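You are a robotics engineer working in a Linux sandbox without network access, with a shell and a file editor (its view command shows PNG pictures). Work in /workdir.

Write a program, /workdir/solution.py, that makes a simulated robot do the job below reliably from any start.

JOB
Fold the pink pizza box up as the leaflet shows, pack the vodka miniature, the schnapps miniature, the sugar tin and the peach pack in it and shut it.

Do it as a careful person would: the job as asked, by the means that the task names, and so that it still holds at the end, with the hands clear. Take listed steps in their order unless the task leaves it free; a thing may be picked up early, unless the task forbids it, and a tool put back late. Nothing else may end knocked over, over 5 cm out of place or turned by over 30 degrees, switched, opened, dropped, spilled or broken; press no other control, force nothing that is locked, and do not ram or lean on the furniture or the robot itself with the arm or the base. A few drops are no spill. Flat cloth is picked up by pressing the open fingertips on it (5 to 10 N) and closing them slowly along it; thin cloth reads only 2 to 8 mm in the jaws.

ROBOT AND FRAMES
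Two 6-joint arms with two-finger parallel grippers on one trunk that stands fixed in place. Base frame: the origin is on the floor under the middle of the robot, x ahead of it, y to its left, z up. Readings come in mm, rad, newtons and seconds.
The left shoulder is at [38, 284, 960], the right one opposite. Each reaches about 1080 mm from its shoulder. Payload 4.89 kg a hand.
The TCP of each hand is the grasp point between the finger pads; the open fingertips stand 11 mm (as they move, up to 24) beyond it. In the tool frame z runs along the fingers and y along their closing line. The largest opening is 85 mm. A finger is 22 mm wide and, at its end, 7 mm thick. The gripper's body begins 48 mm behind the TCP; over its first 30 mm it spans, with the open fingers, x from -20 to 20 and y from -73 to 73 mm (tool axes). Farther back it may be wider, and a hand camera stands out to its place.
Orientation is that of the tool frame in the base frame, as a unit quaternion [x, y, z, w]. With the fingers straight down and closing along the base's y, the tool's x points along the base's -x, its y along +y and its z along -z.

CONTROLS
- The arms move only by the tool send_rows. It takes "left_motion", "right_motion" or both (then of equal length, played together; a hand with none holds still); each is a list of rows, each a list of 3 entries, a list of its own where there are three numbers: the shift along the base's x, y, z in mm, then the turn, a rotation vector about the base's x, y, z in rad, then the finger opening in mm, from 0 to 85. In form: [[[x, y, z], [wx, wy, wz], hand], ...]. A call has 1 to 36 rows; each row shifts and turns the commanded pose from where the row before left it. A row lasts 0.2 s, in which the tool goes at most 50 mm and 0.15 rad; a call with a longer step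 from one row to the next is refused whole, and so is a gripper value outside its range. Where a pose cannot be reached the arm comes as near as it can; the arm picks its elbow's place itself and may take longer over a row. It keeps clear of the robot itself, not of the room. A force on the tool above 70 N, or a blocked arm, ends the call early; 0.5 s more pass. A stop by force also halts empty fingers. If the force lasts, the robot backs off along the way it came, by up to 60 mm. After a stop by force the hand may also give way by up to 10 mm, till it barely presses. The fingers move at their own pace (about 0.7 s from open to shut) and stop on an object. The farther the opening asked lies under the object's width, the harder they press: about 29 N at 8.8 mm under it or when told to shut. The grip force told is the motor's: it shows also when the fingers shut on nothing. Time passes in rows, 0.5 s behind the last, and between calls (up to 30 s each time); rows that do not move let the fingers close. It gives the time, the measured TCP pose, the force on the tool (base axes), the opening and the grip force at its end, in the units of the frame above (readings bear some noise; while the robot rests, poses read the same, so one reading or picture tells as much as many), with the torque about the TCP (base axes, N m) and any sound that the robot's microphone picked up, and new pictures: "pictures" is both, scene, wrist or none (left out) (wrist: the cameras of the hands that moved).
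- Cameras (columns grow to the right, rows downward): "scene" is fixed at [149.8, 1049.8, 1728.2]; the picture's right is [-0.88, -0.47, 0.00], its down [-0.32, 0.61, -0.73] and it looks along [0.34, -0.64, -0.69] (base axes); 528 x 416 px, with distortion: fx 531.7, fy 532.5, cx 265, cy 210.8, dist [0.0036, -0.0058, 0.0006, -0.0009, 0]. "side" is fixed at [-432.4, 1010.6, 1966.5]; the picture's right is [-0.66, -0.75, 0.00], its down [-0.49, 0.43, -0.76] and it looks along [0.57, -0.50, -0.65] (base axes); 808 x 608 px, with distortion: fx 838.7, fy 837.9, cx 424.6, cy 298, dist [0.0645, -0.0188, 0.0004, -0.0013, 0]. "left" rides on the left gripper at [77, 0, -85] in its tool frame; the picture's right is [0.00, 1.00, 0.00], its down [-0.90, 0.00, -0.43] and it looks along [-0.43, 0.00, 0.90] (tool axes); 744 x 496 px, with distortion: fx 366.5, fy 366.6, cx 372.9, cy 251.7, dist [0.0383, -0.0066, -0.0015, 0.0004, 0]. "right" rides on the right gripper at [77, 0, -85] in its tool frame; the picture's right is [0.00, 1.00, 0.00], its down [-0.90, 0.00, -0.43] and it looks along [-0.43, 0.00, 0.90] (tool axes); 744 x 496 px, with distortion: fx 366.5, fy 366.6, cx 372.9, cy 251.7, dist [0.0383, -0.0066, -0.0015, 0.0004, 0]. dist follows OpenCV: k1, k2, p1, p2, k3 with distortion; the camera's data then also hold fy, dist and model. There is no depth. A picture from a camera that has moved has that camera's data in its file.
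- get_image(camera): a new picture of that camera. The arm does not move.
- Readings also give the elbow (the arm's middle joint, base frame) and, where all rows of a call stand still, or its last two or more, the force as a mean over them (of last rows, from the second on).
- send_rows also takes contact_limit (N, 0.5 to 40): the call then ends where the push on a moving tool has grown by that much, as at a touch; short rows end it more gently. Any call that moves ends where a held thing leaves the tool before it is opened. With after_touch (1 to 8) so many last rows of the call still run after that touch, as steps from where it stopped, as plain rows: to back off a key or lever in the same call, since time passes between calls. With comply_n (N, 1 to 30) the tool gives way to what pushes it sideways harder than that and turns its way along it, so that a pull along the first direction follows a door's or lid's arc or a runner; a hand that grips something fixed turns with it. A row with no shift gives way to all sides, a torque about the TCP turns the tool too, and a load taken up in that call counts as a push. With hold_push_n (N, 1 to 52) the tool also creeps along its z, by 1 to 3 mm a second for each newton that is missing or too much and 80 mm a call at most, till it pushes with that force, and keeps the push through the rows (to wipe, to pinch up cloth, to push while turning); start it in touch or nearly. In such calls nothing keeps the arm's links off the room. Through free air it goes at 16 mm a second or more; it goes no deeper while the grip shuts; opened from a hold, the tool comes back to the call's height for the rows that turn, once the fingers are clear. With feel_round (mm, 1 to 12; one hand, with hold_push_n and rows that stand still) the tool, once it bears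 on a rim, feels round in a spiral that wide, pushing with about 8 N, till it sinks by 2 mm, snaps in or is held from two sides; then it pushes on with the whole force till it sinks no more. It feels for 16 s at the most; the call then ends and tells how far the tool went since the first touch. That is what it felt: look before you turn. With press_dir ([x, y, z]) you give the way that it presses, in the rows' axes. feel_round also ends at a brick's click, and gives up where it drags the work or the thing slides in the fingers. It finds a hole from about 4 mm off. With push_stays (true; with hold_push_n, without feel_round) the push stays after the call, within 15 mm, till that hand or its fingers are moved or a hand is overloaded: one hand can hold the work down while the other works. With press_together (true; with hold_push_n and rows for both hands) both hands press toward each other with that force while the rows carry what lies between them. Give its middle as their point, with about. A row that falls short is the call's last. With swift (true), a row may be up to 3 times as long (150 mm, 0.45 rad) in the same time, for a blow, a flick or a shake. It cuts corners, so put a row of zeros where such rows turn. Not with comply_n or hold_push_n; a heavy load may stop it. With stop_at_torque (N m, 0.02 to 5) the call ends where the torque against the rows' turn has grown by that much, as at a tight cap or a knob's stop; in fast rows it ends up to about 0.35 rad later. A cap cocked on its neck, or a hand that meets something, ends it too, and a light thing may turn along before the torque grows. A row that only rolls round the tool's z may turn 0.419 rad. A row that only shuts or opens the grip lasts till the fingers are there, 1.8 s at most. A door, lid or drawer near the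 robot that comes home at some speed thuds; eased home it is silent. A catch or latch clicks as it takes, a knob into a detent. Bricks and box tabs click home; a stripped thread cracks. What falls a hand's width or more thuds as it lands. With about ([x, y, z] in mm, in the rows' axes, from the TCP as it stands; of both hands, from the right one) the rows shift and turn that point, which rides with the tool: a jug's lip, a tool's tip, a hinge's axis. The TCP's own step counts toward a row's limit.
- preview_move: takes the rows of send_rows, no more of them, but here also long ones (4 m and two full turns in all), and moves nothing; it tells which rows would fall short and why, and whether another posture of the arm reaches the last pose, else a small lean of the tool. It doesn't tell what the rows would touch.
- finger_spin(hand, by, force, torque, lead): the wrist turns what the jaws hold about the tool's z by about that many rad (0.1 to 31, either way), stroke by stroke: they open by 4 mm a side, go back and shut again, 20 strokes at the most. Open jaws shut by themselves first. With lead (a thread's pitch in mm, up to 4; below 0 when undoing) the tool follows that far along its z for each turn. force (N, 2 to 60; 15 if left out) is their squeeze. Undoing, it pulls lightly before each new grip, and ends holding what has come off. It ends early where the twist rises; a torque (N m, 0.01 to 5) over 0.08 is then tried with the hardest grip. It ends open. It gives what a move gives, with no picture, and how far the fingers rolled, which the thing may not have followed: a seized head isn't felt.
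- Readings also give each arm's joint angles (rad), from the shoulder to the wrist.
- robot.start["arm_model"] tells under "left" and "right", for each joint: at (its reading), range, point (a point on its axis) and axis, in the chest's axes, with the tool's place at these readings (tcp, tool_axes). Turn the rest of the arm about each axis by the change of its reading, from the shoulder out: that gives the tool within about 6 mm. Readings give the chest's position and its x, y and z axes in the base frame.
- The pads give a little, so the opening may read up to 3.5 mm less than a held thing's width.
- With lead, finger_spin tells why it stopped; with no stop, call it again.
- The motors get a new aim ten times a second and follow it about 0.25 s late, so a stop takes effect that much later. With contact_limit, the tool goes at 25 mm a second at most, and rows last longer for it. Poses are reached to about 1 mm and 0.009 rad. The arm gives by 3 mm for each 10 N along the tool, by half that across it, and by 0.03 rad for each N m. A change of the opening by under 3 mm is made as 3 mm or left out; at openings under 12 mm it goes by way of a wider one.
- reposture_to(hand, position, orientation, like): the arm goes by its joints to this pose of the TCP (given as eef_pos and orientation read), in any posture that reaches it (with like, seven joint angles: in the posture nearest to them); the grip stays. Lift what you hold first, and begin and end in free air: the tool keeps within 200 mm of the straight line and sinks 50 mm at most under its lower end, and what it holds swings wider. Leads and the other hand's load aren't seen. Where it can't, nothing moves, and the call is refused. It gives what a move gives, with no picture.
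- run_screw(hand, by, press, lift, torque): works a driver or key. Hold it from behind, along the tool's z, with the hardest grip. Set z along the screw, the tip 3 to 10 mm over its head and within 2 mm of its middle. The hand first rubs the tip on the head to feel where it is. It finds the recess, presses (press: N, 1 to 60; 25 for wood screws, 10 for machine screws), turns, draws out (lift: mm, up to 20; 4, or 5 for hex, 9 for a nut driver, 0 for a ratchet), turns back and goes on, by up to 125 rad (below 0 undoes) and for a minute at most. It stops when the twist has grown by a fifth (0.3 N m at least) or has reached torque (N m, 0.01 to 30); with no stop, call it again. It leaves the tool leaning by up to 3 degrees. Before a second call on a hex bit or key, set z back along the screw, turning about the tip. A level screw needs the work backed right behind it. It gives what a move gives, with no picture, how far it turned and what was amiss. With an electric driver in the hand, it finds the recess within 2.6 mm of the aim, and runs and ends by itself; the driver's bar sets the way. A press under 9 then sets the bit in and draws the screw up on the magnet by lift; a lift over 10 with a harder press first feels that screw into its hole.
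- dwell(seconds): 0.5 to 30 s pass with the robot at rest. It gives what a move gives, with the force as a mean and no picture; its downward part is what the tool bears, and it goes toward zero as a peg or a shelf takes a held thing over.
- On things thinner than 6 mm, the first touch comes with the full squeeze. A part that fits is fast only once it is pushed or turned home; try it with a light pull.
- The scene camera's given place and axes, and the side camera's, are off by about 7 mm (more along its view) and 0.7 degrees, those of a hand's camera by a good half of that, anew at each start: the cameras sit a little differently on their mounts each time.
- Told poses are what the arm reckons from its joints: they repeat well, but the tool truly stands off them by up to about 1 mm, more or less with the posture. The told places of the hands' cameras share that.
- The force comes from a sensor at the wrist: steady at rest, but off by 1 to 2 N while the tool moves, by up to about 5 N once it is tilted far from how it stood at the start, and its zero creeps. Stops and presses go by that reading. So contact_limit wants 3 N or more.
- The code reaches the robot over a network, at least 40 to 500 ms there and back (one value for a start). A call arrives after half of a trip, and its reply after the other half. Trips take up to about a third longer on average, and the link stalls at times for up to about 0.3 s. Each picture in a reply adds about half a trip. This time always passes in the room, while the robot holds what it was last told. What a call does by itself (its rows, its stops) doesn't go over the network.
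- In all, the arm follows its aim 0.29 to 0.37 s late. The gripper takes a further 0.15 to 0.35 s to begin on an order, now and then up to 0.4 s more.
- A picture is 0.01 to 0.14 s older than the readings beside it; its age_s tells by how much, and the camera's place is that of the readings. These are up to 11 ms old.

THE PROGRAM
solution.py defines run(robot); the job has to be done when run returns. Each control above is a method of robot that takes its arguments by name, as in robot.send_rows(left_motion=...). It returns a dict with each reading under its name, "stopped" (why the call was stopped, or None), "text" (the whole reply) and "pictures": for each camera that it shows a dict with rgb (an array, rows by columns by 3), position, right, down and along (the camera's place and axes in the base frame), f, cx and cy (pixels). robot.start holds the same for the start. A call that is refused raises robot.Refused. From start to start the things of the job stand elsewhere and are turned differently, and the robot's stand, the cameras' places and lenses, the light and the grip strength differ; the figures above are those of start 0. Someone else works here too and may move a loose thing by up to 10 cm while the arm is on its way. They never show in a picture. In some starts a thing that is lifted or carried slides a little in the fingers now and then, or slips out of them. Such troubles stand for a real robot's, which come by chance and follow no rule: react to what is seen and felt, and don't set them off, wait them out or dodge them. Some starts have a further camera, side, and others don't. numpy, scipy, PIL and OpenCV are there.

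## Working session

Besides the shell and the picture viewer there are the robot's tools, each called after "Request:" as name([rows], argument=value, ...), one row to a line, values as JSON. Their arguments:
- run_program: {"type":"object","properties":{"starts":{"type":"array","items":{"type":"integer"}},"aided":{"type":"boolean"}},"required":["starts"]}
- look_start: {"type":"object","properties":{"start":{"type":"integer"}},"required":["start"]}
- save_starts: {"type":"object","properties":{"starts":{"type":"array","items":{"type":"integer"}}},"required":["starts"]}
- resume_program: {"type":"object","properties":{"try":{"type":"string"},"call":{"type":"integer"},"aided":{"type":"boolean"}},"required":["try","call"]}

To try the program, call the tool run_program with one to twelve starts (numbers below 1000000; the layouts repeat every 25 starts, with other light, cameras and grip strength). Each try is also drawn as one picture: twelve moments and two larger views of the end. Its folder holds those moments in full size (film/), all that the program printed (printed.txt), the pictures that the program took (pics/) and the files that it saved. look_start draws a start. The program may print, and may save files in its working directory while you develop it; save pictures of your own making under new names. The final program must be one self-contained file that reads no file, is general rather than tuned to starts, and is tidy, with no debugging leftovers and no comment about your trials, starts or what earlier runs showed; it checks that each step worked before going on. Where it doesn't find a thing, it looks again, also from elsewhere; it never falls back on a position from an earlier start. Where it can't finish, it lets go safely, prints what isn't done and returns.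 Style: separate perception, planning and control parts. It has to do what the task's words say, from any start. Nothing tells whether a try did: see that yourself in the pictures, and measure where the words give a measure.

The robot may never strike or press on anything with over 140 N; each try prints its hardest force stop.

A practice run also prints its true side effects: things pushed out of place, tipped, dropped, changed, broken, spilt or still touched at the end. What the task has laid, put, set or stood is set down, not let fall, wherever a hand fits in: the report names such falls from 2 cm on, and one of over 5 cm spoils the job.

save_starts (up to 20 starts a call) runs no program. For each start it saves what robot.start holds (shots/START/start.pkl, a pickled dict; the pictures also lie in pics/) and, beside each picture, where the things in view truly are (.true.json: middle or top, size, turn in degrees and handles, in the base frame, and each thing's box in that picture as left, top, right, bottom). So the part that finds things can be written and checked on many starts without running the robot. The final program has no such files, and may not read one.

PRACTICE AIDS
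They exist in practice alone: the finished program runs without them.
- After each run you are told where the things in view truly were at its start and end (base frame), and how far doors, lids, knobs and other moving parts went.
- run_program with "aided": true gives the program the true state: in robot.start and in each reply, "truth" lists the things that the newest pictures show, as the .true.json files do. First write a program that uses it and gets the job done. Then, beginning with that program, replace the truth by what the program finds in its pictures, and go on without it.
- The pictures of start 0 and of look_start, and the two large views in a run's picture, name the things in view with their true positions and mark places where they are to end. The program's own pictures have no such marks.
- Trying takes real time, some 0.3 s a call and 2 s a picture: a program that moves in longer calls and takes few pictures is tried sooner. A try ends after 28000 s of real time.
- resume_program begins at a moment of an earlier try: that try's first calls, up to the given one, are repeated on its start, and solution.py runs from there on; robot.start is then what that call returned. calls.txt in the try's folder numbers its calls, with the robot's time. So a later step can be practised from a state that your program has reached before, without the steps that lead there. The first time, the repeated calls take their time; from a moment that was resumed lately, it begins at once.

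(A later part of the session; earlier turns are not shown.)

```bash
cd /workdir && cat src/e_job.py | head -520
```

```text
# ======================================================================================
# The job
# ======================================================================================

def survey(bench):
    """Find the flat blank and the wall, feel the table's height, and learn how the cameras sit on their mounts."""
    views = [bench.view(camera) for camera in ('scene', *HANDS)]
    bench.box, _ = calibrate(search_box(bench.box, views, 400, range(-180, 180, 3)), views, 30)
    bench.box.yaw = (bench.box.yaw + 180) % 360 - 180
    bench.arms.wall = find_wall(views, bench.box.origin + vec(300, -400))
    if max(agreement(bench.box, view) for view in views) < 0.3:
        raise Failure('the blank is not in sight')
    views = []
    for hand, other in (HANDS[::-1], HANDS):
        bench.park(other)
        views += [bench.view_from(hand, aim) for aim in SURVEY[hand]]
    floor = Aim(UP * CARD, 180)
    bench.travel('left', [floor.at_height(CLEAR)])
    bench.box.origin[2] += bench.touch_down('left', floor, 25)
    bench.park('left')
    bench.box, mounts = calibrate(bench.box, [*views, bench.view('scene')], 0.3)
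    if min(agreement(bench.box, view) for view in views) < 0.4:
        raise Failure('the views of the blank do not agree')
    bench.mounts = mounts


def catch_edge(bench, hand, crease, first):
    """Drag a panel's free edge up from the table by friction: once to bend it, again to get under it."""
    bench.find_box(hand, crease.aim(0, -5).at_height(CLEAR))
    crease = crease.within_reach(hand, bench.box, bench.arms.wall)
    crease = replace(crease, point=crease.point + UP * (bench.touch_down(hand, crease.aim(0, -5), 5) - 0.5))
    inward = -heading(crease.outward)
    low = crease.aim(0, 1).shifted(-UP)
    bench.move(hand, [crease.aim(0, -4).shifted(-2 * UP), low.shifted(-UP)], step=2)
    bench.press(hand, [low] * 5 + crease.arc(8, (first / 8, first), 1), inward, 18)
    bench.move(hand, [crease.aim(first / 2, -7), crease.aim(0, -6).shifted(-UP), low], step=6)
    bench.press(hand, [crease.aim(0, 1)] * 3 + crease.arc(6, (5, 30), 1), inward, 18)
    return crease


def fold_panel(bench, hand, panel, crease, top, seconds, wanted):
    """Fold a panel over to top and keep it there for some seconds, so that it springs back to about wanted."""
    if bench.box.fold(panel) < 55:
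        crease = catch_edge(bench, hand, crease, 34)
    else:
        bench.travel(hand, [crease.aim(40, 8).at_height(CLEAR)])
    bench.move(hand, crease.arc(8, (40, 75), (8, 11)) + crease.arc(12, (76, 88), 11, (81, 24)), step=8, rest=2)
    bench.move(hand, crease.arc(6, (95, top), 11, 24), step=8, rest=2)
    if seconds:
        bench.arms.wait(seconds)
    bench.move(hand, crease.arc(5, (120, 65), 11, 24) + [crease.aim(65, 11, 24).at_height(CLEAR)], step=20)
    ears = {name: -25 for name, child in PANELS.items() if child.parent == panel}
    bench.box = bench.box.folded({panel: wanted, **ears})
    above = Aim(crease.point - 55 * heading(crease.outward) + UP * CLEAR, crease.spin, 24)
    angle = bench.look(hand, above, [{panel: angle} for angle in (10, 20, *range(55, 116, 10))])[panel]
    if angle < wanted - 12:
        raise Failure(f'the {panel} stands at {angle:.0f} degrees')


def fold_side(bench, side):
    sign, outward, hand = (1, 0, 'left') if side == 'right' else (-1, 180, 'right')
    bench.hold(side, holder(bench.box, side, vec(10 - 60 * sign, 0), outward + 180, 22), 40)
    fold_panel(bench, hand, f'{side} side', Crease(vec(sign * 101.5, 0), outward, 49, outward + 90), 160, 7.5, 90)


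def fold_ear(bench, side, end):
    """Swing an ear in past its place.

    A back ear has to stay square, or the back wall jams under it.  A front ear's fold
    pulls the side outward, which is then set upright again.
    """
    ear, sign, row = f'{side} {end} ear', 1 if side == 'right' else -1, 1 if end == 'back' else -1
    if end == 'back':
        hand, spin = 'left', 90 if side == 'right' else 135
        bench.hold('right', holder(bench.box, 'right', vec(0, -45), 270, 22), 30)
    elif side == 'right':
        hand, spin = 'left', 90
        bench.hold('right', holder(bench.box, 'right', vec(-50, 0), 180, 22), 30)
    else:
        hand, spin = 'right', 180
        bench.hold('left', Aim(vec(0, 45, CARD), 90, pitch=25), 30)
    sweep = ear_sweep(sign, row, spin, np.linspace(-45, 145 if end == 'front' else 157, 16))
    back = ear_sweep(sign, row, spin, np.linspace(125, 60, 4))
    bench.look(hand, sweep[0].at_height(CLEAR))
    bench.travel(hand, sweep[:1])
    bench.move(hand, sweep, step=12, rest=1)
    bench.arms.wait(7)
    bench.move(hand, back + [back[-1].at_height(CLEAR)], step=30)
    if end == 'front':
        upright = touching(Aim(vec(sign * 101, -70, 40), spin, pitch=5), vec(-sign, 0))
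        beside = upright.shifted(vec(19 * sign, 0))
        bench.move(hand, [beside.at_height(70), beside])
        bench.move(hand, [upright, beside], step=6)
        bench.move(hand, [beside.at_height(CLEAR)])
    bench.box = bench.box.folded({ear: 83 if end == 'front' else 92})
    angles = bench.look(hand, Aim(vec(sign * 60, row * 90, 130), spin), [{ear: angle} for angle in range(-40, 41, 10)])
    if angles[ear] < 50:
        raise Failure(f'the {ear} did not fold')


def lift_front(bench):
    """Lift the front wall by its far edge, which bends it at its top as well."""
    wall = Crease(vec(0, -91.5), 270, 103.5, 180)
    catch_edge(bench, 'right', Crease(vec(0, -141), 270, 54, 180), 50)
    bench.move('right', wall.arc(3, (22, 32), 15) + wall.arc(5, (38, 62), (17, 23)), step=9)
    bench.move('right', wall.arc(8, (64, 80), (23, 25), (81, 48)), step=12, rest=5)
    bench.move('right', wall.arc(4, (70, 35), (20, 0), 48), step=20)
    bench.box = bench.box.folded(LIFTED)
    lower = [{'front wall': angle, 'wall top': angle} for angle in (0, 7, 14)]
    angles = bench.look('right', wall.aim(55, 20, 20).at_height(130), lower)
    bench.box = bench.box.folded({name: angles[name] for name in FRONT})
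    if bench.box.fold(*FRONT) < 38:
        raise Failure('the front wall did not come up')


def roll_down(bench):
    """Roll the inner wall down over the ears, till the two walls are between the jaws."""
    if bench.box.fold('inner wall') > 25:
        way_down = FROM_BOTH_SIDES
        bench.travel('right', [way_down[0].at_height(130), way_down[0]])
    else:
        way_over, way_down = over_the_top(bench.box.fold('wall top', 'inner wall')), DOWN_THE_INSIDE
        bench.travel('right', [way_over[0].at_height(130), way_over[0]])
        bench.box = bench.box.folded(BENT_OVER)
        bench.move('right', way_over, step=6, rest=4)
        bench.move('right', ASTRIDE, step=3, rest=2)
    if bench.move('right', way_down, step=2, rest=4, contact_limit=25) or bench.arms.width('right') > 27:
        bench.arms.grip('right', 48)
        bench.travel('right', [Aim(vec(0, -88, 75), 180, 48)], step=8)
        raise Failure('the inner wall did not go down')
    bench.box = bench.box.folded(SPRUNG_BACK)


def pinch_front(bench):
    """Pinch the inner wall to the front wall, so that the tabs come over their slots and stay there."""
    bench.move('right', [Aim(vec(0, -85, 19), 180)], rest=4)
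    for pull in (8, 16, 24, 32):        # weak jaws need the arm's help to drag the tabs over the floor
        bench.press('right', [], vec(0, -0.9, 0.436), pull, rest=6)
        if bench.arms.width('right') < 11 or bench.fingertips('right')[1] < -100:
            break
    bench.press('right', [], vec(0, -0.9, 0.436), 2, rest=6)
    bench.arms.grip('right', 30)
    bench.travel('right', [Aim(vec(0, -88, 75), 180, 30)])
    bench.box = bench.box.folded(ROLLED_IN)
    upright = bench.look('right', Aim(vec(0, -110, 130), 180, 30), [SPRUNG_BACK])['front wall'] > 80
    bench.box = bench.box.folded(ROLLED_IN if upright else SPRUNG_BACK)
    if not upright:
        raise Failure('the inner wall sprang back')


def press_tabs_home(bench):
    on_top = Aim(vec(0, -86, 56), 180)
    bench.travel('right', [on_top.at_height(80)])
    bench.travel('right', [on_top], step=8)
    for force in (24, 32, 40, 50):
        bench.press('right', [], -UP, force, rest=10)
        if bench.arms.clicks >= 2:
            return
        if bench.fingertips('right')[2] < 42:
            bench.box = bench.box.folded(SPRUNG_BACK)
            break
    raise Failure('the tabs did not click')


def lock_front(bench):
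    bench.hold('left', Aim(vec(0, 45, CARD), 90, pitch=25), 40)
    if bench.box.fold(*FRONT) < 38:
        lift_front(bench)
    if bench.box.fold('inner wall') < 80:
        roll_down(bench)
        pinch_front(bench)
    press_tabs_home(bench)


def make_room(bench):
    """Draw the box forward over the place that its front wall has left, till both arms have room at the lid."""
    shift = vec(0, -np.clip(560 - bench.box.local(SHOULDERS['left'])[1], 0, 95))
    if shift[1] < -10:
        wall = Aim(vec(0, -88, 28), 180, 36)
        bench.find_box('right', wall.at(vec(0, -30, 170)))
        bench.travel('right', [wall.at_height(70), wall])
        bench.arms.grip('right', 0)
        if not bench.arms.holds('right'):
            raise Failure('the jaws missed the front wall')
        bench.move('right', [wall.shifted(shift).opened(0)], step=10)
        bench.arms.grip('right', wall.opening)
        bench.box = replace(bench.box, origin=bench.box.place(shift))


def measure_lid(bench):
    """Find the box from the side.  Tells how far its lid has swung up from the table."""
    changes = [lid_angles(swing, set_in_lid) for swing, set_in_lid in product(range(0, 181, 6), (0, 15, 30, 45))]
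    for rise in (0, 0, 60):
        view = bench.view_from('right', LID_LOOKOUT.shifted(UP * rise))
        places = bench.box, replace(relocate(bench.box, view), angles=bench.box.angles)
        found = max((fit_box(likeliest(box, view, changes), view) for box in places), key=lambda box: agreement(box, view))
        if agreement(found, view) > 0.5:
            lid = {name: found.angles[name] for name in ('back wall', 'lid')}
            bench.box = replace(found, angles={**bench.box.angles, **lid})
            return sum(lid.values())
    raise Failure('the lid was not made out')


def lift_far_edge(bench):
    """Bend the flap just enough for a finger to get under it."""
    bench.hold('right', holder(bench.box, 'right', vec(0, 175), 270, 22), 40)
    crease = catch_edge(bench, 'left', FLAP_CREASE, 34)
    bench.move('left', [crease.aim(40, 8)] * 3 + [crease.aim(20, -8), crease.aim(20, -8).at_height(CLEAR)], step=15)
    bench.box = bench.box.folded({'back wall': 0, 'lid': 0, 'flap': 22})
    bench.arms.travel('right', [bench.arms.present('right').shifted(UP * (CLEAR + 20))])


def raise_back_wall(bench):
    """Lift the lid and push it on till the back wall stands at the ears.  It springs part of the way back."""
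    lift_far_edge(bench)
    bench.hold('right', Aim(vec(0, -32, CARD), 270, pitch=32), 25)
    beside = behind_flap(0).shifted(vec(0, 16))
    bench.find_box('left', FLAP_CREASE.aim(0, -5).at_height(CLEAR))
    bench.travel('left', [beside.shifted(UP * 30), beside])
    bench.move('left', [behind_flap(swing) for swing in range(0, 116, 5)], step=12, rest=5)
    bench.move('left', [behind_flap(swing) for swing in range(105, 34, -10)])
    bench.box = bench.box.folded({'back wall': 33, 'lid': 6})
    bench.clear_hands()
    if measure_lid(bench) < 28:
        raise Failure('the lid did not come up')


def fold_on_lid(bench, hand, holding, panel, *fold):
    """Fold a panel of the lid while the other hand holds the lid flat, which tips the tray up."""
    other, = set(HANDS) - {hand}
    at_rest = {name: bench.box.angles.get(name, 0) for name in ('floor', 'back wall', 'lid')}
    bench.hold(other, holding, 40, onto_lid(holding))
    way_out = bench.placed(onto_lid(holding)[::-1])
    bench.box = bench.box.folded({'floor': sum(at_rest.values()) - 10, 'back wall': 0, 'lid': 0})
    try:
        fold_panel(bench, hand, panel, *fold)
    finally:
        bench.box = bench.box.folded(at_rest)
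        bench.park(hand)
        bench.arms.travel(other, way_out)


def fold_wing(bench, side):
    sign, outward, hand = (1, 0, 'left') if side == 'right' else (-1, 180, 'right')
    holding = holder(bench.box, side, vec(-2.5 - 52.5 * sign, 225), outward + 180, 27)
    fold_on_lid(bench, hand, holding, f'{side} wing', Crease(vec(sign * 97, 225), outward, 41, 90), 165, 7.5, 96)


def fold_flap(bench):
    """The flap is left short of square: its spring against the front wall keeps the lid shut."""
    fold_on_lid(bench, 'left', holder(bench.box, 'right', vec(0, 175), 270, 22), 'flap', FLAP_CREASE, 135, 0, 68)


def see_things(bench, aim):
    """Look at the goods that are still to be packed, from an aim of the base frame."""
    bench.arms.travel('right', [aim])
    seen = find_things(bench.view('right'), bench.table, [bench.box.place(place) for place in bench.packed.values()])
    bench.things.update(seen)
    return seen


def locate(bench, name):
    for aim in lookouts(bench.box, bench.arms.wall):
        if name in see_things(bench, aim):
            return bench.things[name]
    raise Failure(f'the {name} was not found')


def slide(bench, thing, shift):
    """Draw a thing over the table with the shut fingers on its top."""
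    arms = bench.arms
    top = Aim(thing.place(vec(thing.kind.grip, 0, 20)), azimuth_of(arms.wall.normal))
    top = touching(reachable('right', top, arms.wall), -UP)
    arms.travel('right', [top.shifted(UP * 80), top.shifted(UP * 8)])
    arms.move('right', [top.shifted(-UP * 5)], step=2, contact_limit=3)
    arms.press('right', [], -UP, 6, rest=4)
    arms.press('right', [arms.present('right').shifted(shift)], -UP, 6, step=8)
    arms.travel('right', [arms.present('right').shifted(UP * 80)])
    bench.things[thing.name] = replace(thing, origin=thing.origin + shift)


def approach(bench, name):
    """Come over the thing, till a last look shows it where the hand expects it.  Tells the aims to take and put it."""
    thing, settled = bench.things.get(name) or locate(bench, name), False
    for _ in range(10):
        scene = bench.box, bench.arms.wall, obstacles_for(thing, bench.box, bench.things)
        transfer = best_transfer(thing, *scene)
        if settled and transfer:
            return transfer
        if settled:
            slide(bench, thing, best_slide(thing, *scene))
            bench.find_box('right', BOX_LOOKOUT)
            thing, settled = bench.things[name], False
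            continue
        above = transfer[0].shifted(UP * 60) if transfer else Aim(thing.origin + vec(-60, 20, 130), 190, WIDE, pitch=15)
        seen = see_things(bench, above).get(name) or locate(bench, name)
        thing, settled = seen, np.linalg.norm(seen.origin - thing.origin) < 10
    raise Failure(f'the hand did not get at the {name}')


def pick_up(bench, name, take, opening):
    arms = bench.arms
    arms.travel('right', [take.shifted(UP * 60), take.shifted(UP * 25)])
    if arms.move('right', [take], step=5, contact_limit=8):
        raise Failure(f'the fingers met something at the {name}')
    arms.grip('right', opening, rest=3)
    if not arms.holds('right') or arms.width('right') > GOODS[name].width + 3:
        raise Failure(f'the jaws missed the {name}')
    del bench.things[name]
    arms.move('right', [take.opened(opening).shifted(UP * 60)], step=20)
    if not arms.holds('right'):
        raise Failure(f'the {name} slipped out')


def put_down(bench, name, put):
    """Lower the held thing near the box's side till it bears on the floor, move it clear of the lid's wing, and let go."""
    arms = bench.arms
    beside = put.shifted(vec(5 * np.sign(put.point[0]), 0))
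    above = beside.shifted(UP * 60)
    for limit in (4, 8, 12):
        arms.travel('right', carrying(arms.present('right').at_height(bench.table + above.point[2]),
                                      above.placed(bench.box), arms.wall))
        if limit > 4 or not bench.box_seen_in_place():
            bench.find_box('right', above.at(BOX_LOOKOUT.point), slack=8)
            bench.travel('right', [above])
        touched = arms.holds('right') and bench.move('right', [beside.shifted(-UP * 8)], step=4, contact_limit=limit)
        if not touched or not arms.holds('right'):
            raise Failure(f'the {name} slipped out')
        height = bench.fingertips('right')[2]
        if height < put.point[2] + 10:
            bench.move('right', [put.at_height(height + 1)], step=2)
            arms.grip('right', GOODS[name].width + 6, rest=3)
            arms.travel('right', [arms.present('right').shifted(UP * 100)], step=20)
            return
    raise Failure(f'the {name} does not go into its place')


def pack(bench, name):
    bench.find_box('right', BOX_LOOKOUT)
    take, put = approach(bench, name)
    pick_up(bench, name, take, put.opening)
    put_down(bench, name, put)
    bench.find_box('right', BOX_LOOKOUT)
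    bench.things[name] = Thing(bench.box.place(GOODS[name].slot), bench.box.yaw, name)
    see_things(bench, BOX_LOOKOUT.placed(bench.box))
    if not bench.box.contains(bench.things[name].origin):
        raise Failure(f'the {name} lies outside the box')
    bench.packed[name] = bench.box.local(bench.things[name].origin)


def shut_lid(bench):
    """Swing the lid over, tuck the flap in behind the front wall with the other finger, and press the lid down."""
    swing = measure_lid(bench)
    if swing >= SHUT:
        return
    set_in_lid = np.clip(bench.box.angles['lid'] - lid_angles(swing)['lid'], 0, 45)
    way = [behind_lid(angle, set_in_lid) for angle in np.linspace(np.clip(swing - 6, 15, 150), 158, 26)]
    bench.hold('right', Aim(vec(-90, -96, 51), 270).leaning(35, 228), 15, slack=10)
    bench.travel('left', [way[0].backed(100).at_height(280), way[0].backed(100)])
    bench.move('left', way, step=15)
    tuck = [way[-1].opened(81)] + [tucking(160, fold) for fold in (66, 76, 86, 96, 106, 116)]
    bench.move('left', [aim for aim in tuck for _ in range(4)])       # slowly, since the jaws lag behind the arm
    bench.move('left', [tucking(angle, 116) for angle in (163, 166, 169.5)], step=3, rest=2)
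    bench.move('left', [tucking(169.5, fold) for fold in (106, 96, 86, 76) for _ in range(4)])
    bench.move('left', [behind_lid(angle).opened(75) for angle in (170, 174, 178, 181)], step=4, rest=8)
    bench.travel('left', [behind_lid(170).opened(75)], step=8)
    bench.box = bench.box.folded({'back wall': 88, 'lid': 92})
    bench.clear_hands()
    swing = measure_lid(bench)
    if swing < SHUT:
        raise Failure(f'the lid stands open by {180 - swing:.0f} degrees')


STEPS = [
    ('find the blank', survey),
    ('fold the left side', fold_side, 'left'),
    ('fold the right side', fold_side, 'right'),
    ('fold the right front ear', fold_ear, 'right', 'front'),
    ('fold the left front ear', fold_ear, 'left', 'front'),
    ('lock the front wall', lock_front),
    ('make room for the lid', make_room),
    ('fold the right back ear', fold_ear, 'right', 'back'),
    ('fold the left back ear', fold_ear, 'left', 'back'),
    ('raise the back wall', raise_back_wall),
    ('fold the right wing', fold_wing, 'right'),
    ('fold the left wing', fold_wing, 'left'),
    ('fold the flap', fold_flap),
    *((f'pack the {name}', pack, name) for name in GOODS),
    ('shut the lid', shut_lid),
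]


def carry_out(bench, title, step, *arguments):
    """Try a step a few times; the hands are clear of the work after each try.  Tells whether it worked."""
    for _ in range(4):
        try:
            try:
                step(bench, *arguments)
                return True
            finally:
                bench.clear_hands()
        except (Failure, bench.arms.robot.Refused) as trouble:
            print(f'Trying to {title}: {trouble}.')
    return False


def run(robot):
    bench = Bench(robot)
    for number, step in enumerate(STEPS):
        if not carry_out(bench, *step):
            print('Not done:', ', '.join(title for title, *_ in STEPS[number:]) + '.')
            return
    print('The box is folded, packed and shut.')
```

```bash
cd /workdir && cat src/c_plan.py
```

```text
# ======================================================================================
# Planning
# ======================================================================================

SHOULDERS = {'left': vec(60, 420, 960), 'right': vec(60, -420, 960)}
PARKING = {'left': vec(380, 620), 'right': vec(420, -150)}
FINGERS_DOWN = np.diag([1.0, -1.0, -1.0])
WIDE = 85.0             # the largest opening
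CLEAR = 110.0           # height of the fingertips on the way from one place to another


def tool_rotation(spin, roll, pitch):
    return Rotation.from_euler('ZXY', [spin, -roll, pitch], degrees=True).as_matrix() @ FINGERS_DOWN


def tool_angles(rotation):
    """The inverse of tool_rotation."""
    spin, roll, pitch = Rotation.from_matrix(rotation @ FINGERS_DOWN).as_euler('ZXY', degrees=True)
    return wrist_spin(spin), -roll, pitch


def wrist_spin(spin):
    """The spin within the one turn that the wrist can make."""
    return (spin - 10) % 360 + 10


@dataclass(frozen=True)
class Aim:
    """A pose of a hand.

    point is the middle between the fingertips or, if finger is given, the inner edge of
    the fingertip that lies toward that azimuth.  spin is the azimuth of the camera's side.
    The wrist leans toward the camera by pitch and along the closing line by roll.
    """
    point: np.ndarray
    spin: float
    opening: float = 0.0
    finger: float = None
    roll: float = 0.0
    pitch: float = 0.0

    def leaning(self, angle, toward):
        pitch, roll, _ = heading(toward - self.spin) * angle
        return replace(self, roll=self.roll + roll, pitch=self.pitch + pitch)

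    def at(self, point):
        return replace(self, point=point)

    def shifted(self, shift):
        return self.at(self.point + shift)

    def at_height(self, height):
        return self.at(vec(*self.point[:2], height))

    def backed(self, distance):
        """The aim drawn back along the fingers."""
        return self.shifted(-distance * self.rotation()[:, 2])

    def opened(self, opening):
        return replace(self, opening=opening)

    def placed(self, frame):
        """An aim of the given frame in the base frame."""
        return replace(self, point=frame.place(self.point), spin=wrist_spin(self.spin + frame.yaw),
                       finger=None if self.finger is None else self.finger + frame.yaw)

    def angles(self):
        return np.array([self.spin, self.roll, self.pitch])

    def rotation(self):
        return tool_rotation(*self.angles())

    def tip(self):
        """Where point lies in the tool frame; the fingers swing forward as they close."""
        side = 0 if self.finger is None else np.sign(np.sin(np.radians(self.spin - self.finger)))
        return vec(0, side * self.opening / 2, np.sqrt(57.15 ** 2 - (self.opening / 2 - 5.5) ** 2) - 33)

    def tcp(self):
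        return self.point - self.rotation() @ self.tip()


def forearm_end(hand, aim):
    """Where the forearm meets the wrist when the hand is at the aim."""
    side = 1 if hand == 'left' else -1
    along_tool = aim.rotation()[:, 2]
    wrist = aim.tcp() - 242 * along_tool
    outward = wrist - SHOULDERS[hand]
    skew = np.degrees(np.arcsin(min(1, 134 / np.hypot(*outward[:2]))))
    shoulder_axis = heading(azimuth_of(outward) + side * skew + 90)
    link = np.cross(shoulder_axis, along_tool)
    return wrist + 100 * link / np.linalg.norm(link) + side * 134 * shoulder_axis


def relief(hand, aim, wall):
    """The azimuth toward which the wrist has to lean before the arm can take the aim; None if it need not."""
    end = forearm_end(hand, aim)
    stretch = np.linalg.norm(end - SHOULDERS[hand])
    if not 200 <= stretch <= 800:
        return azimuth_of(SHOULDERS[hand] - aim.point) + 180 * (stretch < 200)
    return azimuth_of(wall.normal) if wall.distance(end) < 65 else None


def reachable(hand, aim, wall):
    """The aim, leaning as far as the arm's reach and the wall need.

    An aim for one finger only leans about the closing line, which keeps the pad in its
    plane, and rises by as much as the fingertip's corner sinks.
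    """
    for _ in range(130):
        toward = relief(hand, aim, wall)
        if toward is None:
            return aim if aim.finger is None else aim.shifted(UP * corner_sink(aim.pitch))
        aim = aim.leaning(0.5, toward if aim.finger is None else aim.spin + 180 * round((toward - aim.spin) / 180))
    raise Failure(f'the {hand} hand does not reach {aim.point.round()}')


def corner_sink(pitch):
    return 11 * abs(np.sin(np.radians(pitch)))


Pose = namedtuple('Pose', 'tcp angles opening')


def blend(start, end, share):
    """Tool angles between two others.  The lean changes evenly as seen from the room."""
    spin = start[0] + share * (end[0] - start[0])
    first, last = (turned(UP * (angles[0] - spin)) @ vec(angles[2], angles[1]) for angles in (start, end))
    pitch, roll, _ = first + share * (last - first)
    return np.array([spin, roll, pitch])


def spread(start, aims, step):
    """One pose for each row on the way through the aims, the fingertips going straight."""
    poses = [start]
    for aim in aims:
        tcp, angles, _ = poses[-1]
        point = tcp + tool_rotation(*angles) @ aim.tip()
        shift = aim.point - point
        swing = np.degrees(np.linalg.norm((aim.rotation() - tool_rotation(*angles))[:, 2]))
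        count = int(max(np.linalg.norm(shift) / step, np.hypot(aim.spin - angles[0], swing) / 7)) + 1
        for share in np.arange(1, count + 1) / count:
            between = blend(angles, aim.angles(), share)
            poses.append(Pose(point + share * shift - tool_rotation(*between) @ aim.tip(), between, aim.opening))
    return poses[1:]


SURVEY = {
    'left': [Aim(vec(20, -60, 150), 90, WIDE), Aim(vec(0, 200, 240), 90, WIDE), Aim(vec(-30, 230, 120), 180, WIDE),
             Aim(vec(0, 200, 130), 270, WIDE), Aim(vec(0, 30, 250), 200, WIDE)],
    'right': [Aim(vec(-60, -120, 130), 90, WIDE), Aim(vec(-60, 20, 240), 110, WIDE), Aim(vec(-70, -60, 120), 180, WIDE),
              Aim(vec(-60, -110, 220), 270, WIDE), Aim(vec(-90, 90, 120), 270, WIDE)],
}
BOX_LOOKOUT = Aim(vec(-30, 0, 165), 180, WIDE)
LID_LOOKOUT = Aim(vec(-170, 50, 220), 180, WIDE, pitch=40)


@dataclass(frozen=True)
class Crease:
    """A crease that lies on the table, with a panel of the given length beyond it, and how the hand stands there."""
    point: np.ndarray
    outward: float
    length: float
    spin: float
    pitch: float = 0.0

    def within_reach(self, hand, box, wall):
        """The hand either upright or leaning well: a fingertip that leans only a little rides up over the card's edge."""
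        needed = round(reachable(hand, self.aim(0, -7).placed(box), wall).pitch, 1)
        return replace(self, pitch=np.sign(needed) * max(abs(needed), 8))

    def aim(self, angle, inset, opening=WIDE):
        """The fingertip under the panel, inset from its free edge, when it is folded by angle."""
        cos, sin, _ = heading(angle)
        radius, half = self.length - inset, CARD / 2
        point = self.point + heading(self.outward) * (radius * cos + half * sin) + UP * (half + radius * sin - half * cos)
        return Aim(point, self.spin, opening, self.outward, pitch=self.pitch).leaning(3.5, self.outward)

    def arc(self, count, angles, insets, openings=WIDE):
        """count aims; angles, insets and openings are each one value or a pair of first and last."""
        values = (np.linspace(*np.broadcast_to(value, 2), count) for value in (angles, insets, openings))
        return [self.aim(*each) for each in zip(*values)]


FLAP_CREASE = Crease(vec(0, 313.6), 90, 40.4, 180)
FINGER_CORNERS = np.array([(x * a, y * b, z) for x, y, z in ((11, 7, 0), (10, 14, -8), (10, 14, -22))
                           for a in (-1, 1) for b in (-1, 1)])


def touching(aim, direction):
    """The aim, moved so that the shut fingers end at its point in the given direction."""
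    return aim.shifted(-direction * np.max(FINGER_CORNERS @ aim.rotation().T @ direction))


def ear_sweep(side, end, spin, angles):
    """Shut fingers at the outer face of the ear in the corner with the signs side (x) and end (y)."""
    aims = []
    for angle in angles:
        cos, sin, _ = heading(angle)
        inward = vec(-side * cos, -end * sin)
        point = vec(side * (103 - 42 * sin), end * (88.2 + 42 * cos), np.interp(angle, [30, 85], [23, 29]))
        aims.append(touching(Aim(point - inward * CARD / 2, spin).leaning(6, 90 - 50 * side), inward))
    return aims


def holder(box, hand, point, away, lean):
    """Shut fingers on the card that lean about away, so as to leave room for the other hand."""
    shoulder = azimuth_of(box.local(SHOULDERS[hand]) - point)
    return Aim(point + UP * CARD, away + np.clip((shoulder - away + 180) % 360 - 180, -25, 25), pitch=lean)


def lid_angles(swing, set_in_lid=0.0):
    """How the back wall and the lid share the lid's swing up from the table, given the fold that stays in the lid."""
    wall = np.interp(swing - set_in_lid, [0, 36, 110], [0, 30, 90])
    return {'back wall': wall, 'lid': swing - wall}


def lid_point(swing, along, inside, x=0.0, set_in_lid=0.0):
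    """A point along the lid from its hinge and inside of it."""
    hinge = vec(91.5, CARD / 2) + 49.1 * heading(lid_angles(swing, set_in_lid)['back wall'])
    y, z, _ = hinge + along * heading(swing) + inside * heading(swing + 90)
    return vec(x, y, z)


def behind_flap(swing):
    """One finger under the flap, which is only bent a little."""
    point = lid_point(swing, np.interp(swing, [0, 30], [202, 191]), 4)
    opening, lean = np.interp(swing, [55, 100], [WIDE, 45]), np.interp(swing, [40, 115], [30, 8])
    return Aim(point, 180, opening, 90).leaning(lean, 90)


def onto_lid(aim):
    """The way on which the fingers take the raised lid down to the table, where they end at the aim."""
    hinge = vec(aim.point[0], 91.5)
    return [aim.at(hinge + turned(vec(angle, 0)) @ (aim.point - hinge)).leaning(min(angle, 40) / 2, 270)
            for angle in range(58, 3, -6)]


def behind_lid(swing, set_in_lid=0.0):
    """One finger on the lid's outside, the other ahead of the flap."""
    along = np.interp(swing, [15, 70, 100, 140], [161, 146, 138, 124])
    point = lid_point(swing, along, np.interp(swing, [15, 65], [-16, -CARD / 2]), 60, set_in_lid)
    return Aim(point, 180, WIDE, 90).leaning(np.interp(swing, [40, 100, 150], [30, 10, 2]), 90)


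def tucking(swing, fold):
    """One fingertip on the lid and one on its flap.  The hand rolls as the flap folds, so that neither has to slide."""
    aim = behind_lid(swing)
    along, inside, _ = vec(173, 0) + 24 * heading(fold) + CARD / 2 * heading(fold - 90)
    _, y, z = aim.point - lid_point(swing, along, inside)
    return Aim(aim.point, 180, np.hypot(y, z), 90).leaning(azimuth_of((y, z)), 270)


def inner_finger(*places):
    """Aims at the front wall for the finger on the box's inside; each place is its y, its z and the opening."""
    return [Aim(vec(0, y, z), 180, opening, 90) for y, z, opening in places]


def over_the_top(bend):
    """Shut fingers, which cannot curl, push the front wall upright and bend its top over.

    The more the top is bent already, the tighter their arc.  They end it straight down,
    so as not to wedge the wall in between the sides.
    """
    radius = np.interp(bend, [20, 31, 60], [86, 75, 62])
    arc = [vec(-98.5, CARD / 2) + radius * heading(angle) for angle in range(130, 49, -10)]
    return inner_finger((-205, 38, 0), (-175, 44, 0), *((min(y, -62), max(z, 55), 0) for y, z, _ in arc), (-61, 55, 0))


# The fingers open on the inner wall's end, so that one backs the front wall while the other rolls the inner wall down.
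ASTRIDE = inner_finger(*((-55, 55, opening) for opening in (12, 12, 12, *range(12, 55, 3), 54, 54)), (-55, 48, 54))
DOWN_THE_INSIDE = inner_finger((-51, 43, 48), (-49.3, 37.7, 44), (-51.7, 31.5, 41), (-54.5, 27, 38), (-57.7, 23, 35),
                               (-62, 18.5, 31), (-67, 16, 26), (-72, 16, 21), (-77, 17, 16))
# If the inner wall has been down before and has sprung back, the jaws close on the two walls.
FROM_BOTH_SIDES = inner_finger((-48, 28, 85), (-8, 28, 85), *((y, 17, y + 93) for y in range(-11, -78, -3)))


def lookouts(box, wall):
    """Aims, in the base frame, from which the right hand sees the table beside the wall, and then the box's inside."""
    inland = np.cross(wall.normal, UP)
    foot = box.origin - wall.distance(box.origin) * wall.normal
    over_table = [Aim(foot + depth * inland + distance * wall.normal + UP * 280, wrist_spin(azimuth_of(-inland)), WIDE)
                  for depth, distance in ((-60, 250), (60, 200), (-160, 200), (60, 370), (-160, 400), (-30, 540))]
    over_box = [Aim(vec(x, y, 150), spin, WIDE) for x, y, spin in ((50, 0, 180), (0, -50, 90), (0, 50, 270))]
    return over_table + [aim.placed(box) for aim in over_box]


def hand_spheres(aim):
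    """Centres and radii of spheres about the fingers, the knuckles and the camera."""
    half, tip = aim.opening / 2, aim.tip()[2]
    one_side = [(-5, half + 7, tip - 7, 8), (5, half + 7, tip - 7, 8), (0, half + 7, tip - 30, 11),
                (0, half + 17, tip - 56, 16), (0, 54, -70, 19), (77, 25, -95, 20)]
    spheres = np.array([(x, sign * y, z, radius) for x, y, z, radius in one_side for sign in (-1, 1)])
    return aim.tcp() + spheres[:, :3] @ aim.rotation().T, spheres[:, 3]


def surface_points(thing):
    hull = thing.kind.hull
    between = [share * hull[:, None] + (1 - share) * hull for share in (0, 0.25, 0.5)]
    return thing.place(np.unique(np.round(np.reshape(between, (-1, 3)) / 3), axis=0) * 3)


def obstacles_for(thing, box, things):
    """The box and the other goods as a tree of points."""
    others = [surface_points(other) for other in things.values() if other.name != thing.name]
    return KDTree(np.concatenate([box.carry(*RIM[:2])] + others))


def transfers(thing, box, wall, obstacles):
    """The ways to pack the thing: their merit, the aim to take it (base frame) and to put it down (box frame)."""
    kind = thing.kind
    for pitch, turn in product(range(0, 31, 5), kind.turns):
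        height = 6 + corner_sink(pitch)
        point = kind.slot + vec(-kind.grip * heading(turn)[0], 0, CARD + height)
        put = Aim(point, kind.spin, kind.width - 5, pitch=pitch)
        if not 50 <= wrist_spin(thing.yaw + turn) <= 330 or relief('right', put.placed(box), wall) is not None:
            continue
        for roll in (0, -4, 4, -8, 8):
            take = Aim(vec(kind.grip, 0, height + 3), turn, kind.width + 16, None, roll, pitch).placed(thing)
            if relief('right', take, wall) is None:
                centres, radii = hand_spheres(take)
                room = np.min(np.minimum(obstacles.query(centres)[0], wall.distance(centres) - 20) - radii)
                if room > 1:
                    yield min(room, 10) - pitch / 4 - abs(roll) - abs(take.spin - 210) / 60, take, put


def best_transfer(thing, box, wall, obstacles):
    """The aims to take the thing and to put it down; nothing if the hand can't get at it."""
    return max(transfers(thing, box, wall, obstacles), key=lambda way: way[0], default=())[1:]


def carrying(start, end, wall):
    """Aims between two others that keep the held thing level, or else lift it by as much as its end dips."""
    aims = []
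    for share in np.linspace(0, 1, 11)[1:]:
        spin, roll, pitch = start.angles() + share * (end.angles() - start.angles())
        level = Aim(start.point + share * (end.point - start.point), spin, end.opening, None, roll, pitch)
        aim = reachable('right', level, wall)
        aims.append(aim.shifted(UP * np.hypot(aim.pitch - end.pitch, aim.roll)))
    return aims


def best_slide(thing, box, wall, obstacles):
    """A short slide over the table, well clear of the rest, that brings the thing to where it can be taken."""
    inland = np.cross(wall.normal, UP)
    points = surface_points(thing)
    options = []
    for distance, azimuth in product((40, 60, 80, 110, 140, 180, 240), range(0, 360, 20)):
        shift = distance * heading(azimuth)
        on_table = shift @ inland >= 0 or (thing.origin + shift - box.origin) @ inland > -100
        rooms = [obstacles.query(points + share * shift)[0].min() for share in (0.2, 0.4, 0.6, 0.8, 1)]
        if on_table and min(rooms) > 5:
            merit = min(*rooms, 20) + min(rooms[-1], 30) + 10 * heading(azimuth) @ (wall.normal - inland) - distance / 3
            options.append((merit, distance, azimuth))
    for _, distance, azimuth in sorted(options, reverse=True):
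        ends = (replace(thing, origin=thing.origin + length * heading(azimuth)) for length in (distance - 15, distance))
        if all(any(transfers(end, box, wall, obstacles)) for end in ends):
            return distance * heading(azimuth)
    raise Failure(f'the hand cannot get at the {thing.name}')
```

```bash
cd /workdir && cat src/d_control.py; cat dev/wrap.py; cat dev/m_x.py; cat dev/from.sh; cat dev/m_from.py
```

```text
# ======================================================================================
# Control
# ======================================================================================

def row_between(a, b):
    turn = Rotation.from_matrix(tool_rotation(*b.angles) @ tool_rotation(*a.angles).T).as_rotvec()
    return [(b.tcp - a.tcp).tolist(), turn.tolist(), float(b.opening)]


class Arms:
    """The two hands, moved through aims in the base frame."""

    def __init__(self, robot):
        self.robot = robot
        self.reading = robot.start
        self.clicks = 0
        self.wall = None
        self.commanded = {hand: self.measured(hand, WIDE) for hand in HANDS}

    def measured(self, hand, opening):
        rotation = Rotation.from_quat(self.reading[f'{hand}_orientation']).as_matrix()
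        return Pose(np.array(self.reading[f'{hand}_eef_pos'], float), np.array(tool_angles(rotation)), opening)

    def force(self, hand):
        return np.array(self.reading[f'{hand}_force'], float)

    def width(self, hand):
        return self.reading[f'{hand}_grip_width']

    def holds(self, hand):
        """Whether something keeps the jaws wider than they were asked to be."""
        return self.width(hand) > 1 and self.reading[f'{hand}_finger_force'] > 5

    def present(self, hand, finger=None):
        """The aim that the hand was last given."""
        tcp, (spin, roll, pitch), opening = self.commanded[hand]
        aim = Aim(tcp, spin, opening, finger, roll, pitch)
        return aim.shifted(aim.rotation() @ aim.tip())

    def resync(self, hand):
        self.commanded[hand] = self.measured(hand, self.commanded[hand].opening)

    def note(self, reply):
        self.reading = reply
        self.clicks += sum(line.count('click') for line in reply['text'].splitlines() if line.startswith('heard'))

    def move(self, hand, aims, step=40.0, rest=0, **options):
        """Go through the aims by step mm a row, then rest for some rows.  Tells whether a touch ended it."""
        poses = spread(self.commanded[hand], [reachable(hand, aim, self.wall) for aim in aims], step)
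        poses += (poses[-1:] or [self.commanded[hand]]) * rest
        while poses:
            batch = poses[:36]
            rows = [row_between(a, b) for a, b in zip([self.commanded[hand]] + batch, batch)]
            self.note(self.robot.send_rows(**{f'{hand}_motion': rows}, **options))
            text, done = self.reading['text'], len(batch)
            self.commanded[hand] = batch[-1]
            if self.reading['stopped'] or 'out of reach' in text:
                self.resync(hand)
                if 'as much as was asked' in text:
                    return True
                if 'held thing left' not in text:
                    raise Failure(f"the {hand} arm fell short: {self.reading['stopped'] or 'out of reach'}")
                done = int(re.search(r'stopped in row (\d+)', text)[1]) - 1
            poses = poses[done:]
        return False

    def travel(self, hand, aims, step=40.0):
        """A move that ends in free air, where the measured pose is the commanded one."""
        self.move(hand, aims, step, rest=2)
        self.resync(hand)

    def press(self, hand, aims, direction, force, rest=0, **options):
        """A move during which the hand keeps pushing along direction."""
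        self.move(hand, aims, rest=rest, hold_push_n=force, press_dir=direction.tolist(), **options)
        pose = self.commanded[hand]
        stiffness = 2.0 if abs(direction[2]) > 0.5 else 3.3
        crept = self.measured(hand, pose.opening).tcp - self.force(hand) / stiffness - pose.tcp
        self.commanded[hand] = pose._replace(tcp=pose.tcp + direction * (crept @ direction))

    def grip(self, hand, opening, rest=2):
        """Move the fingers alone."""
        self.commanded[hand] = self.commanded[hand]._replace(opening=opening)
        self.move(hand, [], rest=rest)

    def wait(self, seconds):
        self.note(self.robot.dwell(seconds=seconds))

    def picture(self, camera):
        return self.robot.get_image(camera=camera)['pictures'][camera]


class Bench:
    """The robot at the table: it keeps track of the box and the goods, and moves in the box frame."""

    def __init__(self, robot):
        self.arms = Arms(robot)
        self.box = Box(vec(700, 100, USUAL_TABLE), 0)
        self.mounts = {}
        self.things = {}
        self.packed = {}        # places in the box frame

    @property
    def table(self):
        return self.box.origin[2]

    def placed(self, aims):
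        return [aim.placed(self.box) for aim in aims]

    def move(self, hand, aims, **options):
        return self.arms.move(hand, self.placed(aims), **options)

    def travel(self, hand, aims, **options):
        self.arms.travel(hand, self.placed(aims), **options)

    def press(self, hand, aims, direction, force, **options):
        self.arms.press(hand, self.placed(aims), turned(UP * self.box.yaw) @ direction, force, **options)

    def fingertips(self, hand):
        """Where the fingertips are measured to be."""
        aim = self.arms.present(hand)
        return self.box.local(self.arms.measured(hand, aim.opening).tcp + aim.point - aim.tcp())

    def touch_down(self, hand, aim, margin):
        """Lower the hand onto what should lie at the aim.  Tells how much higher that is."""
        self.travel(hand, [aim.shifted(UP * margin)])
        if not self.move(hand, [aim.shifted(-UP * margin)], step=2, contact_limit=3):
            raise Failure('the fingers found no surface under them')
        target = reachable(hand, aim.placed(self.box), self.arms.wall)
        return self.arms.present(hand, target.finger).point[2] - target.point[2]

    def view(self, camera):
        return View(camera, self.arms.picture(camera), self.mounts.get(camera, np.zeros(6)))

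    def view_from(self, hand, aim):
        self.travel(hand, [aim])
        return self.view(hand)

    def look(self, hand, aim, changes=()):
        """Bring the box's place up to date and choose among the changed angles.  Tells the fitted angles."""
        view = self.view_from(hand, aim)
        self.box = likeliest(self.box, view, changes)
        fitted = fit_box(self.box, view)
        self.box = replace(fitted, angles=self.box.angles)
        return fitted.angles

    def find_box(self, hand, aim, slack=0):
        """Look for the box from the aim, and if need be from higher up.  A shift within slack is not believed."""
        for rise in (0, 0, 60, 120, 120):
            view = self.view_from(hand, aim.shifted(UP * rise))
            found = relocate(self.box, view)
            shift = np.linalg.norm(found.origin - self.box.origin)
            if agreement(found, view) > 0.5:
                if shift > slack:
                    self.box = replace(found, angles=self.box.angles)
                if shift < 12:
                    return
        raise Failure('the box was not found')

    def box_seen_in_place(self):
        """Whether the scene camera, which an arm may block, shows the box where it is believed to be."""
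        view = self.view('scene')
        found = relocate(self.box, view)
        return agreement(found, view) > 0.4 and np.linalg.norm(found.origin - self.box.origin) < 10

    def hold(self, hand, aim, force, way_in=(), slack=0):
        """Press the box onto the table with shut fingers, without dragging it, and leave the hand there."""
        way = [*way_in, touching(aim, -UP).shifted(UP * 2)]
        above = way[0].shifted(UP * CLEAR)
        self.find_box(hand, above, slack)
        self.travel(hand, [above, *way])
        free = self.arms.force(hand)
        self.arms.press(hand, [], -UP, force, rest=7, push_stays=True)
        drag = (self.arms.force(hand) - free) * vec(1, 1)
        self.arms.press(hand, [self.arms.present(hand).shifted(drag / 3.5)], -UP, force, rest=3, push_stays=True)
        if abs(self.fingertips(hand)[2] - aim.point[2]) > 12:
            raise Failure(f'the {hand} hand does not rest on the box')

    def park(self, hand):
        """Set down what the hand holds, draw it back and take it out of the way."""
        arms = self.arms
        if arms.holds(hand):
            arms.move(hand, [arms.present(hand).at_height(self.table)], step=4, contact_limit=4)
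            arms.grip(hand, min(WIDE, arms.width(hand) + 15))
        unloaded = arms.present(hand).shifted(UP * max(arms.force(hand)[2], 0) / 2)
        parked = Aim(PARKING[hand] + UP * (self.table + 200), np.clip(unloaded.spin, 90, 330), WIDE)
        if np.linalg.norm(parked.point - unloaded.point) > 10:
            arms.travel(hand, [unloaded, unloaded.backed(100), parked])

    def clear_hands(self):
        """Park both hands, the one that holds the box last."""
        for hand in sorted(HANDS, key=lambda hand: self.arms.force(hand)[2]):
            self.park(hand)


# ---- development wrapper: logs calls, truth and views --------------------------------
import sys as _sys, pickle as _pickle, traceback as _tb, copy as _copy, time as _time
np.set_printoptions(precision=1, suppress=True, linewidth=220)
_SHORT={'left side':'LS','right side':'RS','left front ear':'LFE','right front ear':'RFE','left back ear':'LBE','right back ear':'RBE','front wall':'FW','wall top':'WT','inner wall':'IW','back wall':'BW','lid':'LID','left lid wing':'LW','right lid wing':'RW','lid flap':'FL'}
class _Proxy:
    def __init__(s, robot):
        s.r=robot; s.start=robot.start; s.Refused=robot.Refused; s.n=globals().get('_N0',0); s.T={}; s.shown={}; s.log=open('log.txt','w'); s.views=[]; s.bench=None; s.states={}
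        s.truth(robot.start)
    def truth(s,o):
        s.fresh=[]
        for x in o.get('truth') or []: s.T[x['name']]=x; s.fresh.append(x['name'])
    def true_box(s):
        b=s.T.get('pink pizza box')
        if not b: return None
        c=np.array(b['centre'][:2]+[740.]); yaw=b['yaw']
        P={'front wall':(0,-91.5),'back wall':(0,91.5),'left side':(-101.5,0),'right side':(101.5,0)}
        pr=[(0j,complex(*b['centre'][:2]))]+[(complex(*v),complex(*s.T['pink pizza box '+k]['pivot'][:2])) for k,v in P.items() if 'pink pizza box '+k in s.fresh]
        if len(pr)>2:
            a,cc=np.array(pr).T; r=((cc-cc.mean())*np.conj(a-a.mean())).sum(); r/=abs(r); t=cc.mean()-r*a.mean(); c=np.array([t.real,t.imag,740.]); yaw=np.degrees(np.angle(r))
        return Box(c,yaw,{k.replace('lid ','') :s.T['pink pizza box '+k]['now'] for k in _SHORT if 'pink pizza box '+k in s.T})
    def state(s):
        out=[]
        for k,v in _SHORT.items():
            x=s.T.get('pink pizza box '+k)
            if x and abs(x['now']-s.shown.get(k,0))>0.7: s.shown[k]=x['now']; out.append(f"{v}={x['now']:.0f}")
        for k in GOODS:
            x=s.T.get(k)
            if x:
                v=np.array(x['centre']+[x['yaw'],x['tilt']])
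                if np.abs(v-s.shown.get(k,0)).max()>1.5: s.shown[k]=v; out.append(f"{k[:4]}{s.bench.box.local(v[:3]).round()}y{(v[3]+90-s.bench.box.yaw)%360:.0f}t{v[4]:.0f}")
        b=s.true_box()
        if b: out.insert(0,f"err{s.bench.box.local(b.origin)}{b.yaw-s.bench.box.yaw:+.1f}"+(f" tilt{s.T['pink pizza box']['tilt']}" if s.T['pink pizza box']['tilt'] else ''))
        return ' '.join(out)
    def note(s,*a): print('   #',*a,file=s.log,flush=True)
    def __getattr__(s,name):
        def call(**kw):
            f=_sys._getframe(1); names=[]
            while f:
                if isinstance(f.f_locals.get('self'),Bench): s.bench=f.f_locals['self']
                if f.f_code.co_name in ('run','_run','carry_out'): break
                if f.f_code.co_name not in ('move','travel','<listcomp>','picture','view','call'): names.append(f"{f.f_code.co_name}:{f.f_lineno-f.f_code.co_firstlineno}")
                f=f.f_back
            b=s.bench.box
            s.states[s.n]=dict(origin=b.origin.tolist(),yaw=float(b.yaw),angles={k:float(v) for k,v in b.angles.items()},mounts={k:v.tolist() for k,v in s.bench.mounts.items()},commanded={h:(p.tcp.tolist(),p.angles.tolist(),float(p.opening)) for h,p in s.bench.arms.commanded.items()},step=names[-1] if names else '',wall=s.bench.arms.wall and (s.bench.arms.wall.normal.tolist(),float(s.bench.arms.wall.offset)))
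            o=getattr(s.r,name)(**kw); s.n+=1; s.truth(o); line=f"{s.n} {o.get('time_s',0):.0f}s {'<'.join(names[:2])} "
            if name=='get_image':
                p=o['pictures'][kw['camera']]; t=s.true_box()
                s.views.append(dict(n=s.n,camera=kw['camera'],tag=names,true=t and (t.origin,t.yaw,t.angles),T=_copy.deepcopy(s.T),fresh=s.fresh,**s.states[s.n-1])); line+='PIC '+kw['camera']
            else:
                for h in HANDS:
                    if h+'_motion' in kw or name=='dwell':
                        R=Rotation.from_quat(o[h+'_orientation']).as_matrix(); w=o[h+'_grip_width']
                        tip=np.array(o[h+'_eef_pos'])+R@Aim(UP,0,w).tip(); a=tool_angles(R)
                        line+=f"{h[0].upper()}{b.local(tip)} p{a[2]:.0f} g{w:.1f}{'/%.0f'%o[h+'_finger_force'] if o[h+'_finger_force']>2 and w>1 else ''} F{np.array(o[h+'_force'])@turned(UP*b.yaw)}"
                        if 'catch_edge' in ' '.join(names): line+=f" r{a[1]:.1f} T{np.array(o[h+'_ft_torque'])@R[:,0]*1000:.0f}"
                extra=[l[:110] for l in o['text'].split('\n') if not l.startswith(('time_s','left_','right_','chest','left joints allow','right joints allow','stops so far')) and 'as much as' not in l]
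                if extra: line+=f' {extra}'
            print(re.sub(r'\[ +','[',re.sub(' +',' ',line+' '+s.state())),file=s.log,flush=True)
            return o
        return call
_run=run
def run(robot):
    global _P
    _P=_Proxy(robot); _co=carry_out
    def co(bench,title,*a): _P.note(title,'cpu %.0f'%_time.process_time()); return _co(bench,title,*a)
    globals()['carry_out']=co; t0=_time.process_time()
    try:
        if '_RESUME' in globals():
            bench=Bench(_P); r=_RESUME; bench.box=Box(np.array(r['origin']),r['yaw'],r['angles']); bench.mounts={k:np.array(v) for k,v in r['mounts'].items()}
            bench.arms.commanded={h:Pose(np.array(p[0]),np.array(p[1]),p[2]) for h,p in r['commanded'].items()}; _P.bench=bench; bench.arms.wall=Wall(np.array(r['wall'][0]),r['wall'][1])
            _main(bench)
        elif '_main' in globals():
            _P.bench=Bench(_P); _main(_P.bench)
        else: _run(_P)
    except Exception as e:
        _tb.print_exc(file=_P.log); print('EXC',repr(e)[:300])
    _P.log.flush()
    _pickle.dump(dict(views=_P.views,states=_P.states),open('log.pkl','wb'))
    print('calls',_P.n,'cpu %.0f'%(_time.process_time()-t0))
def _main(bench):
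    def roll_down_test():
        w=over_the_top(33); bench.travel('right',[w[0].at_height(130),w[0]]); bench.move('right',w,step=6,rest=4); bench.move('right',ASTRIDE,step=3,rest=2)
        bench.arms.grip('right',48); bench.travel('right',[Aim(vec(0,-88,75),180,48)],step=8); bench.travel('right',[Aim(vec(0,-88,175),180,48)])
    def roll_down_out():
        bench.arms.grip('right',30); bench.travel('right',[Aim(vec(0,-88,75),180,30)]); bench.box=bench.box.folded(ROLLED_IN)
        _P.note('roll_down look',bench.look('right', Aim(vec(0, -110, 130), 180, 30), [SPRUNG_BACK])['front wall']); bench.box=bench.box.folded(SPRUNG_BACK)
    roll_down_test()
    bench.box=bench.box.folded(BENT_OVER); roll_down(bench); roll_down_out(); bench.clear_hands()
    carry_out(bench,'lock',lock_front)
#!/bin/bash
# from.sh RUN first last [call] [pre]
cd /workdir; n=${4:-$(grep -B1 -m1 "^   # .*$2" runs/$1/log.txt | head -1 | cut -d' ' -f1)}
python3 dev/build.py dev/m_from.py $1 $n >/dev/null; printf '_FIRST="%s"; _LAST="%s"; _PRE="%s"\n' "$2" "$3" "$5" >> solution.py; echo call $n
def _main(bench):
    titles=[s[0] for s in STEPS]
    a=[i for i,t in enumerate(titles) if _FIRST in t][0]; b=[i for i,t in enumerate(titles) if _LAST in t][0]
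    exec(_PRE)
    for step in STEPS[a:b+1]:
        if not carry_out(bench,*step): print('FAILED',step[0]); return
```

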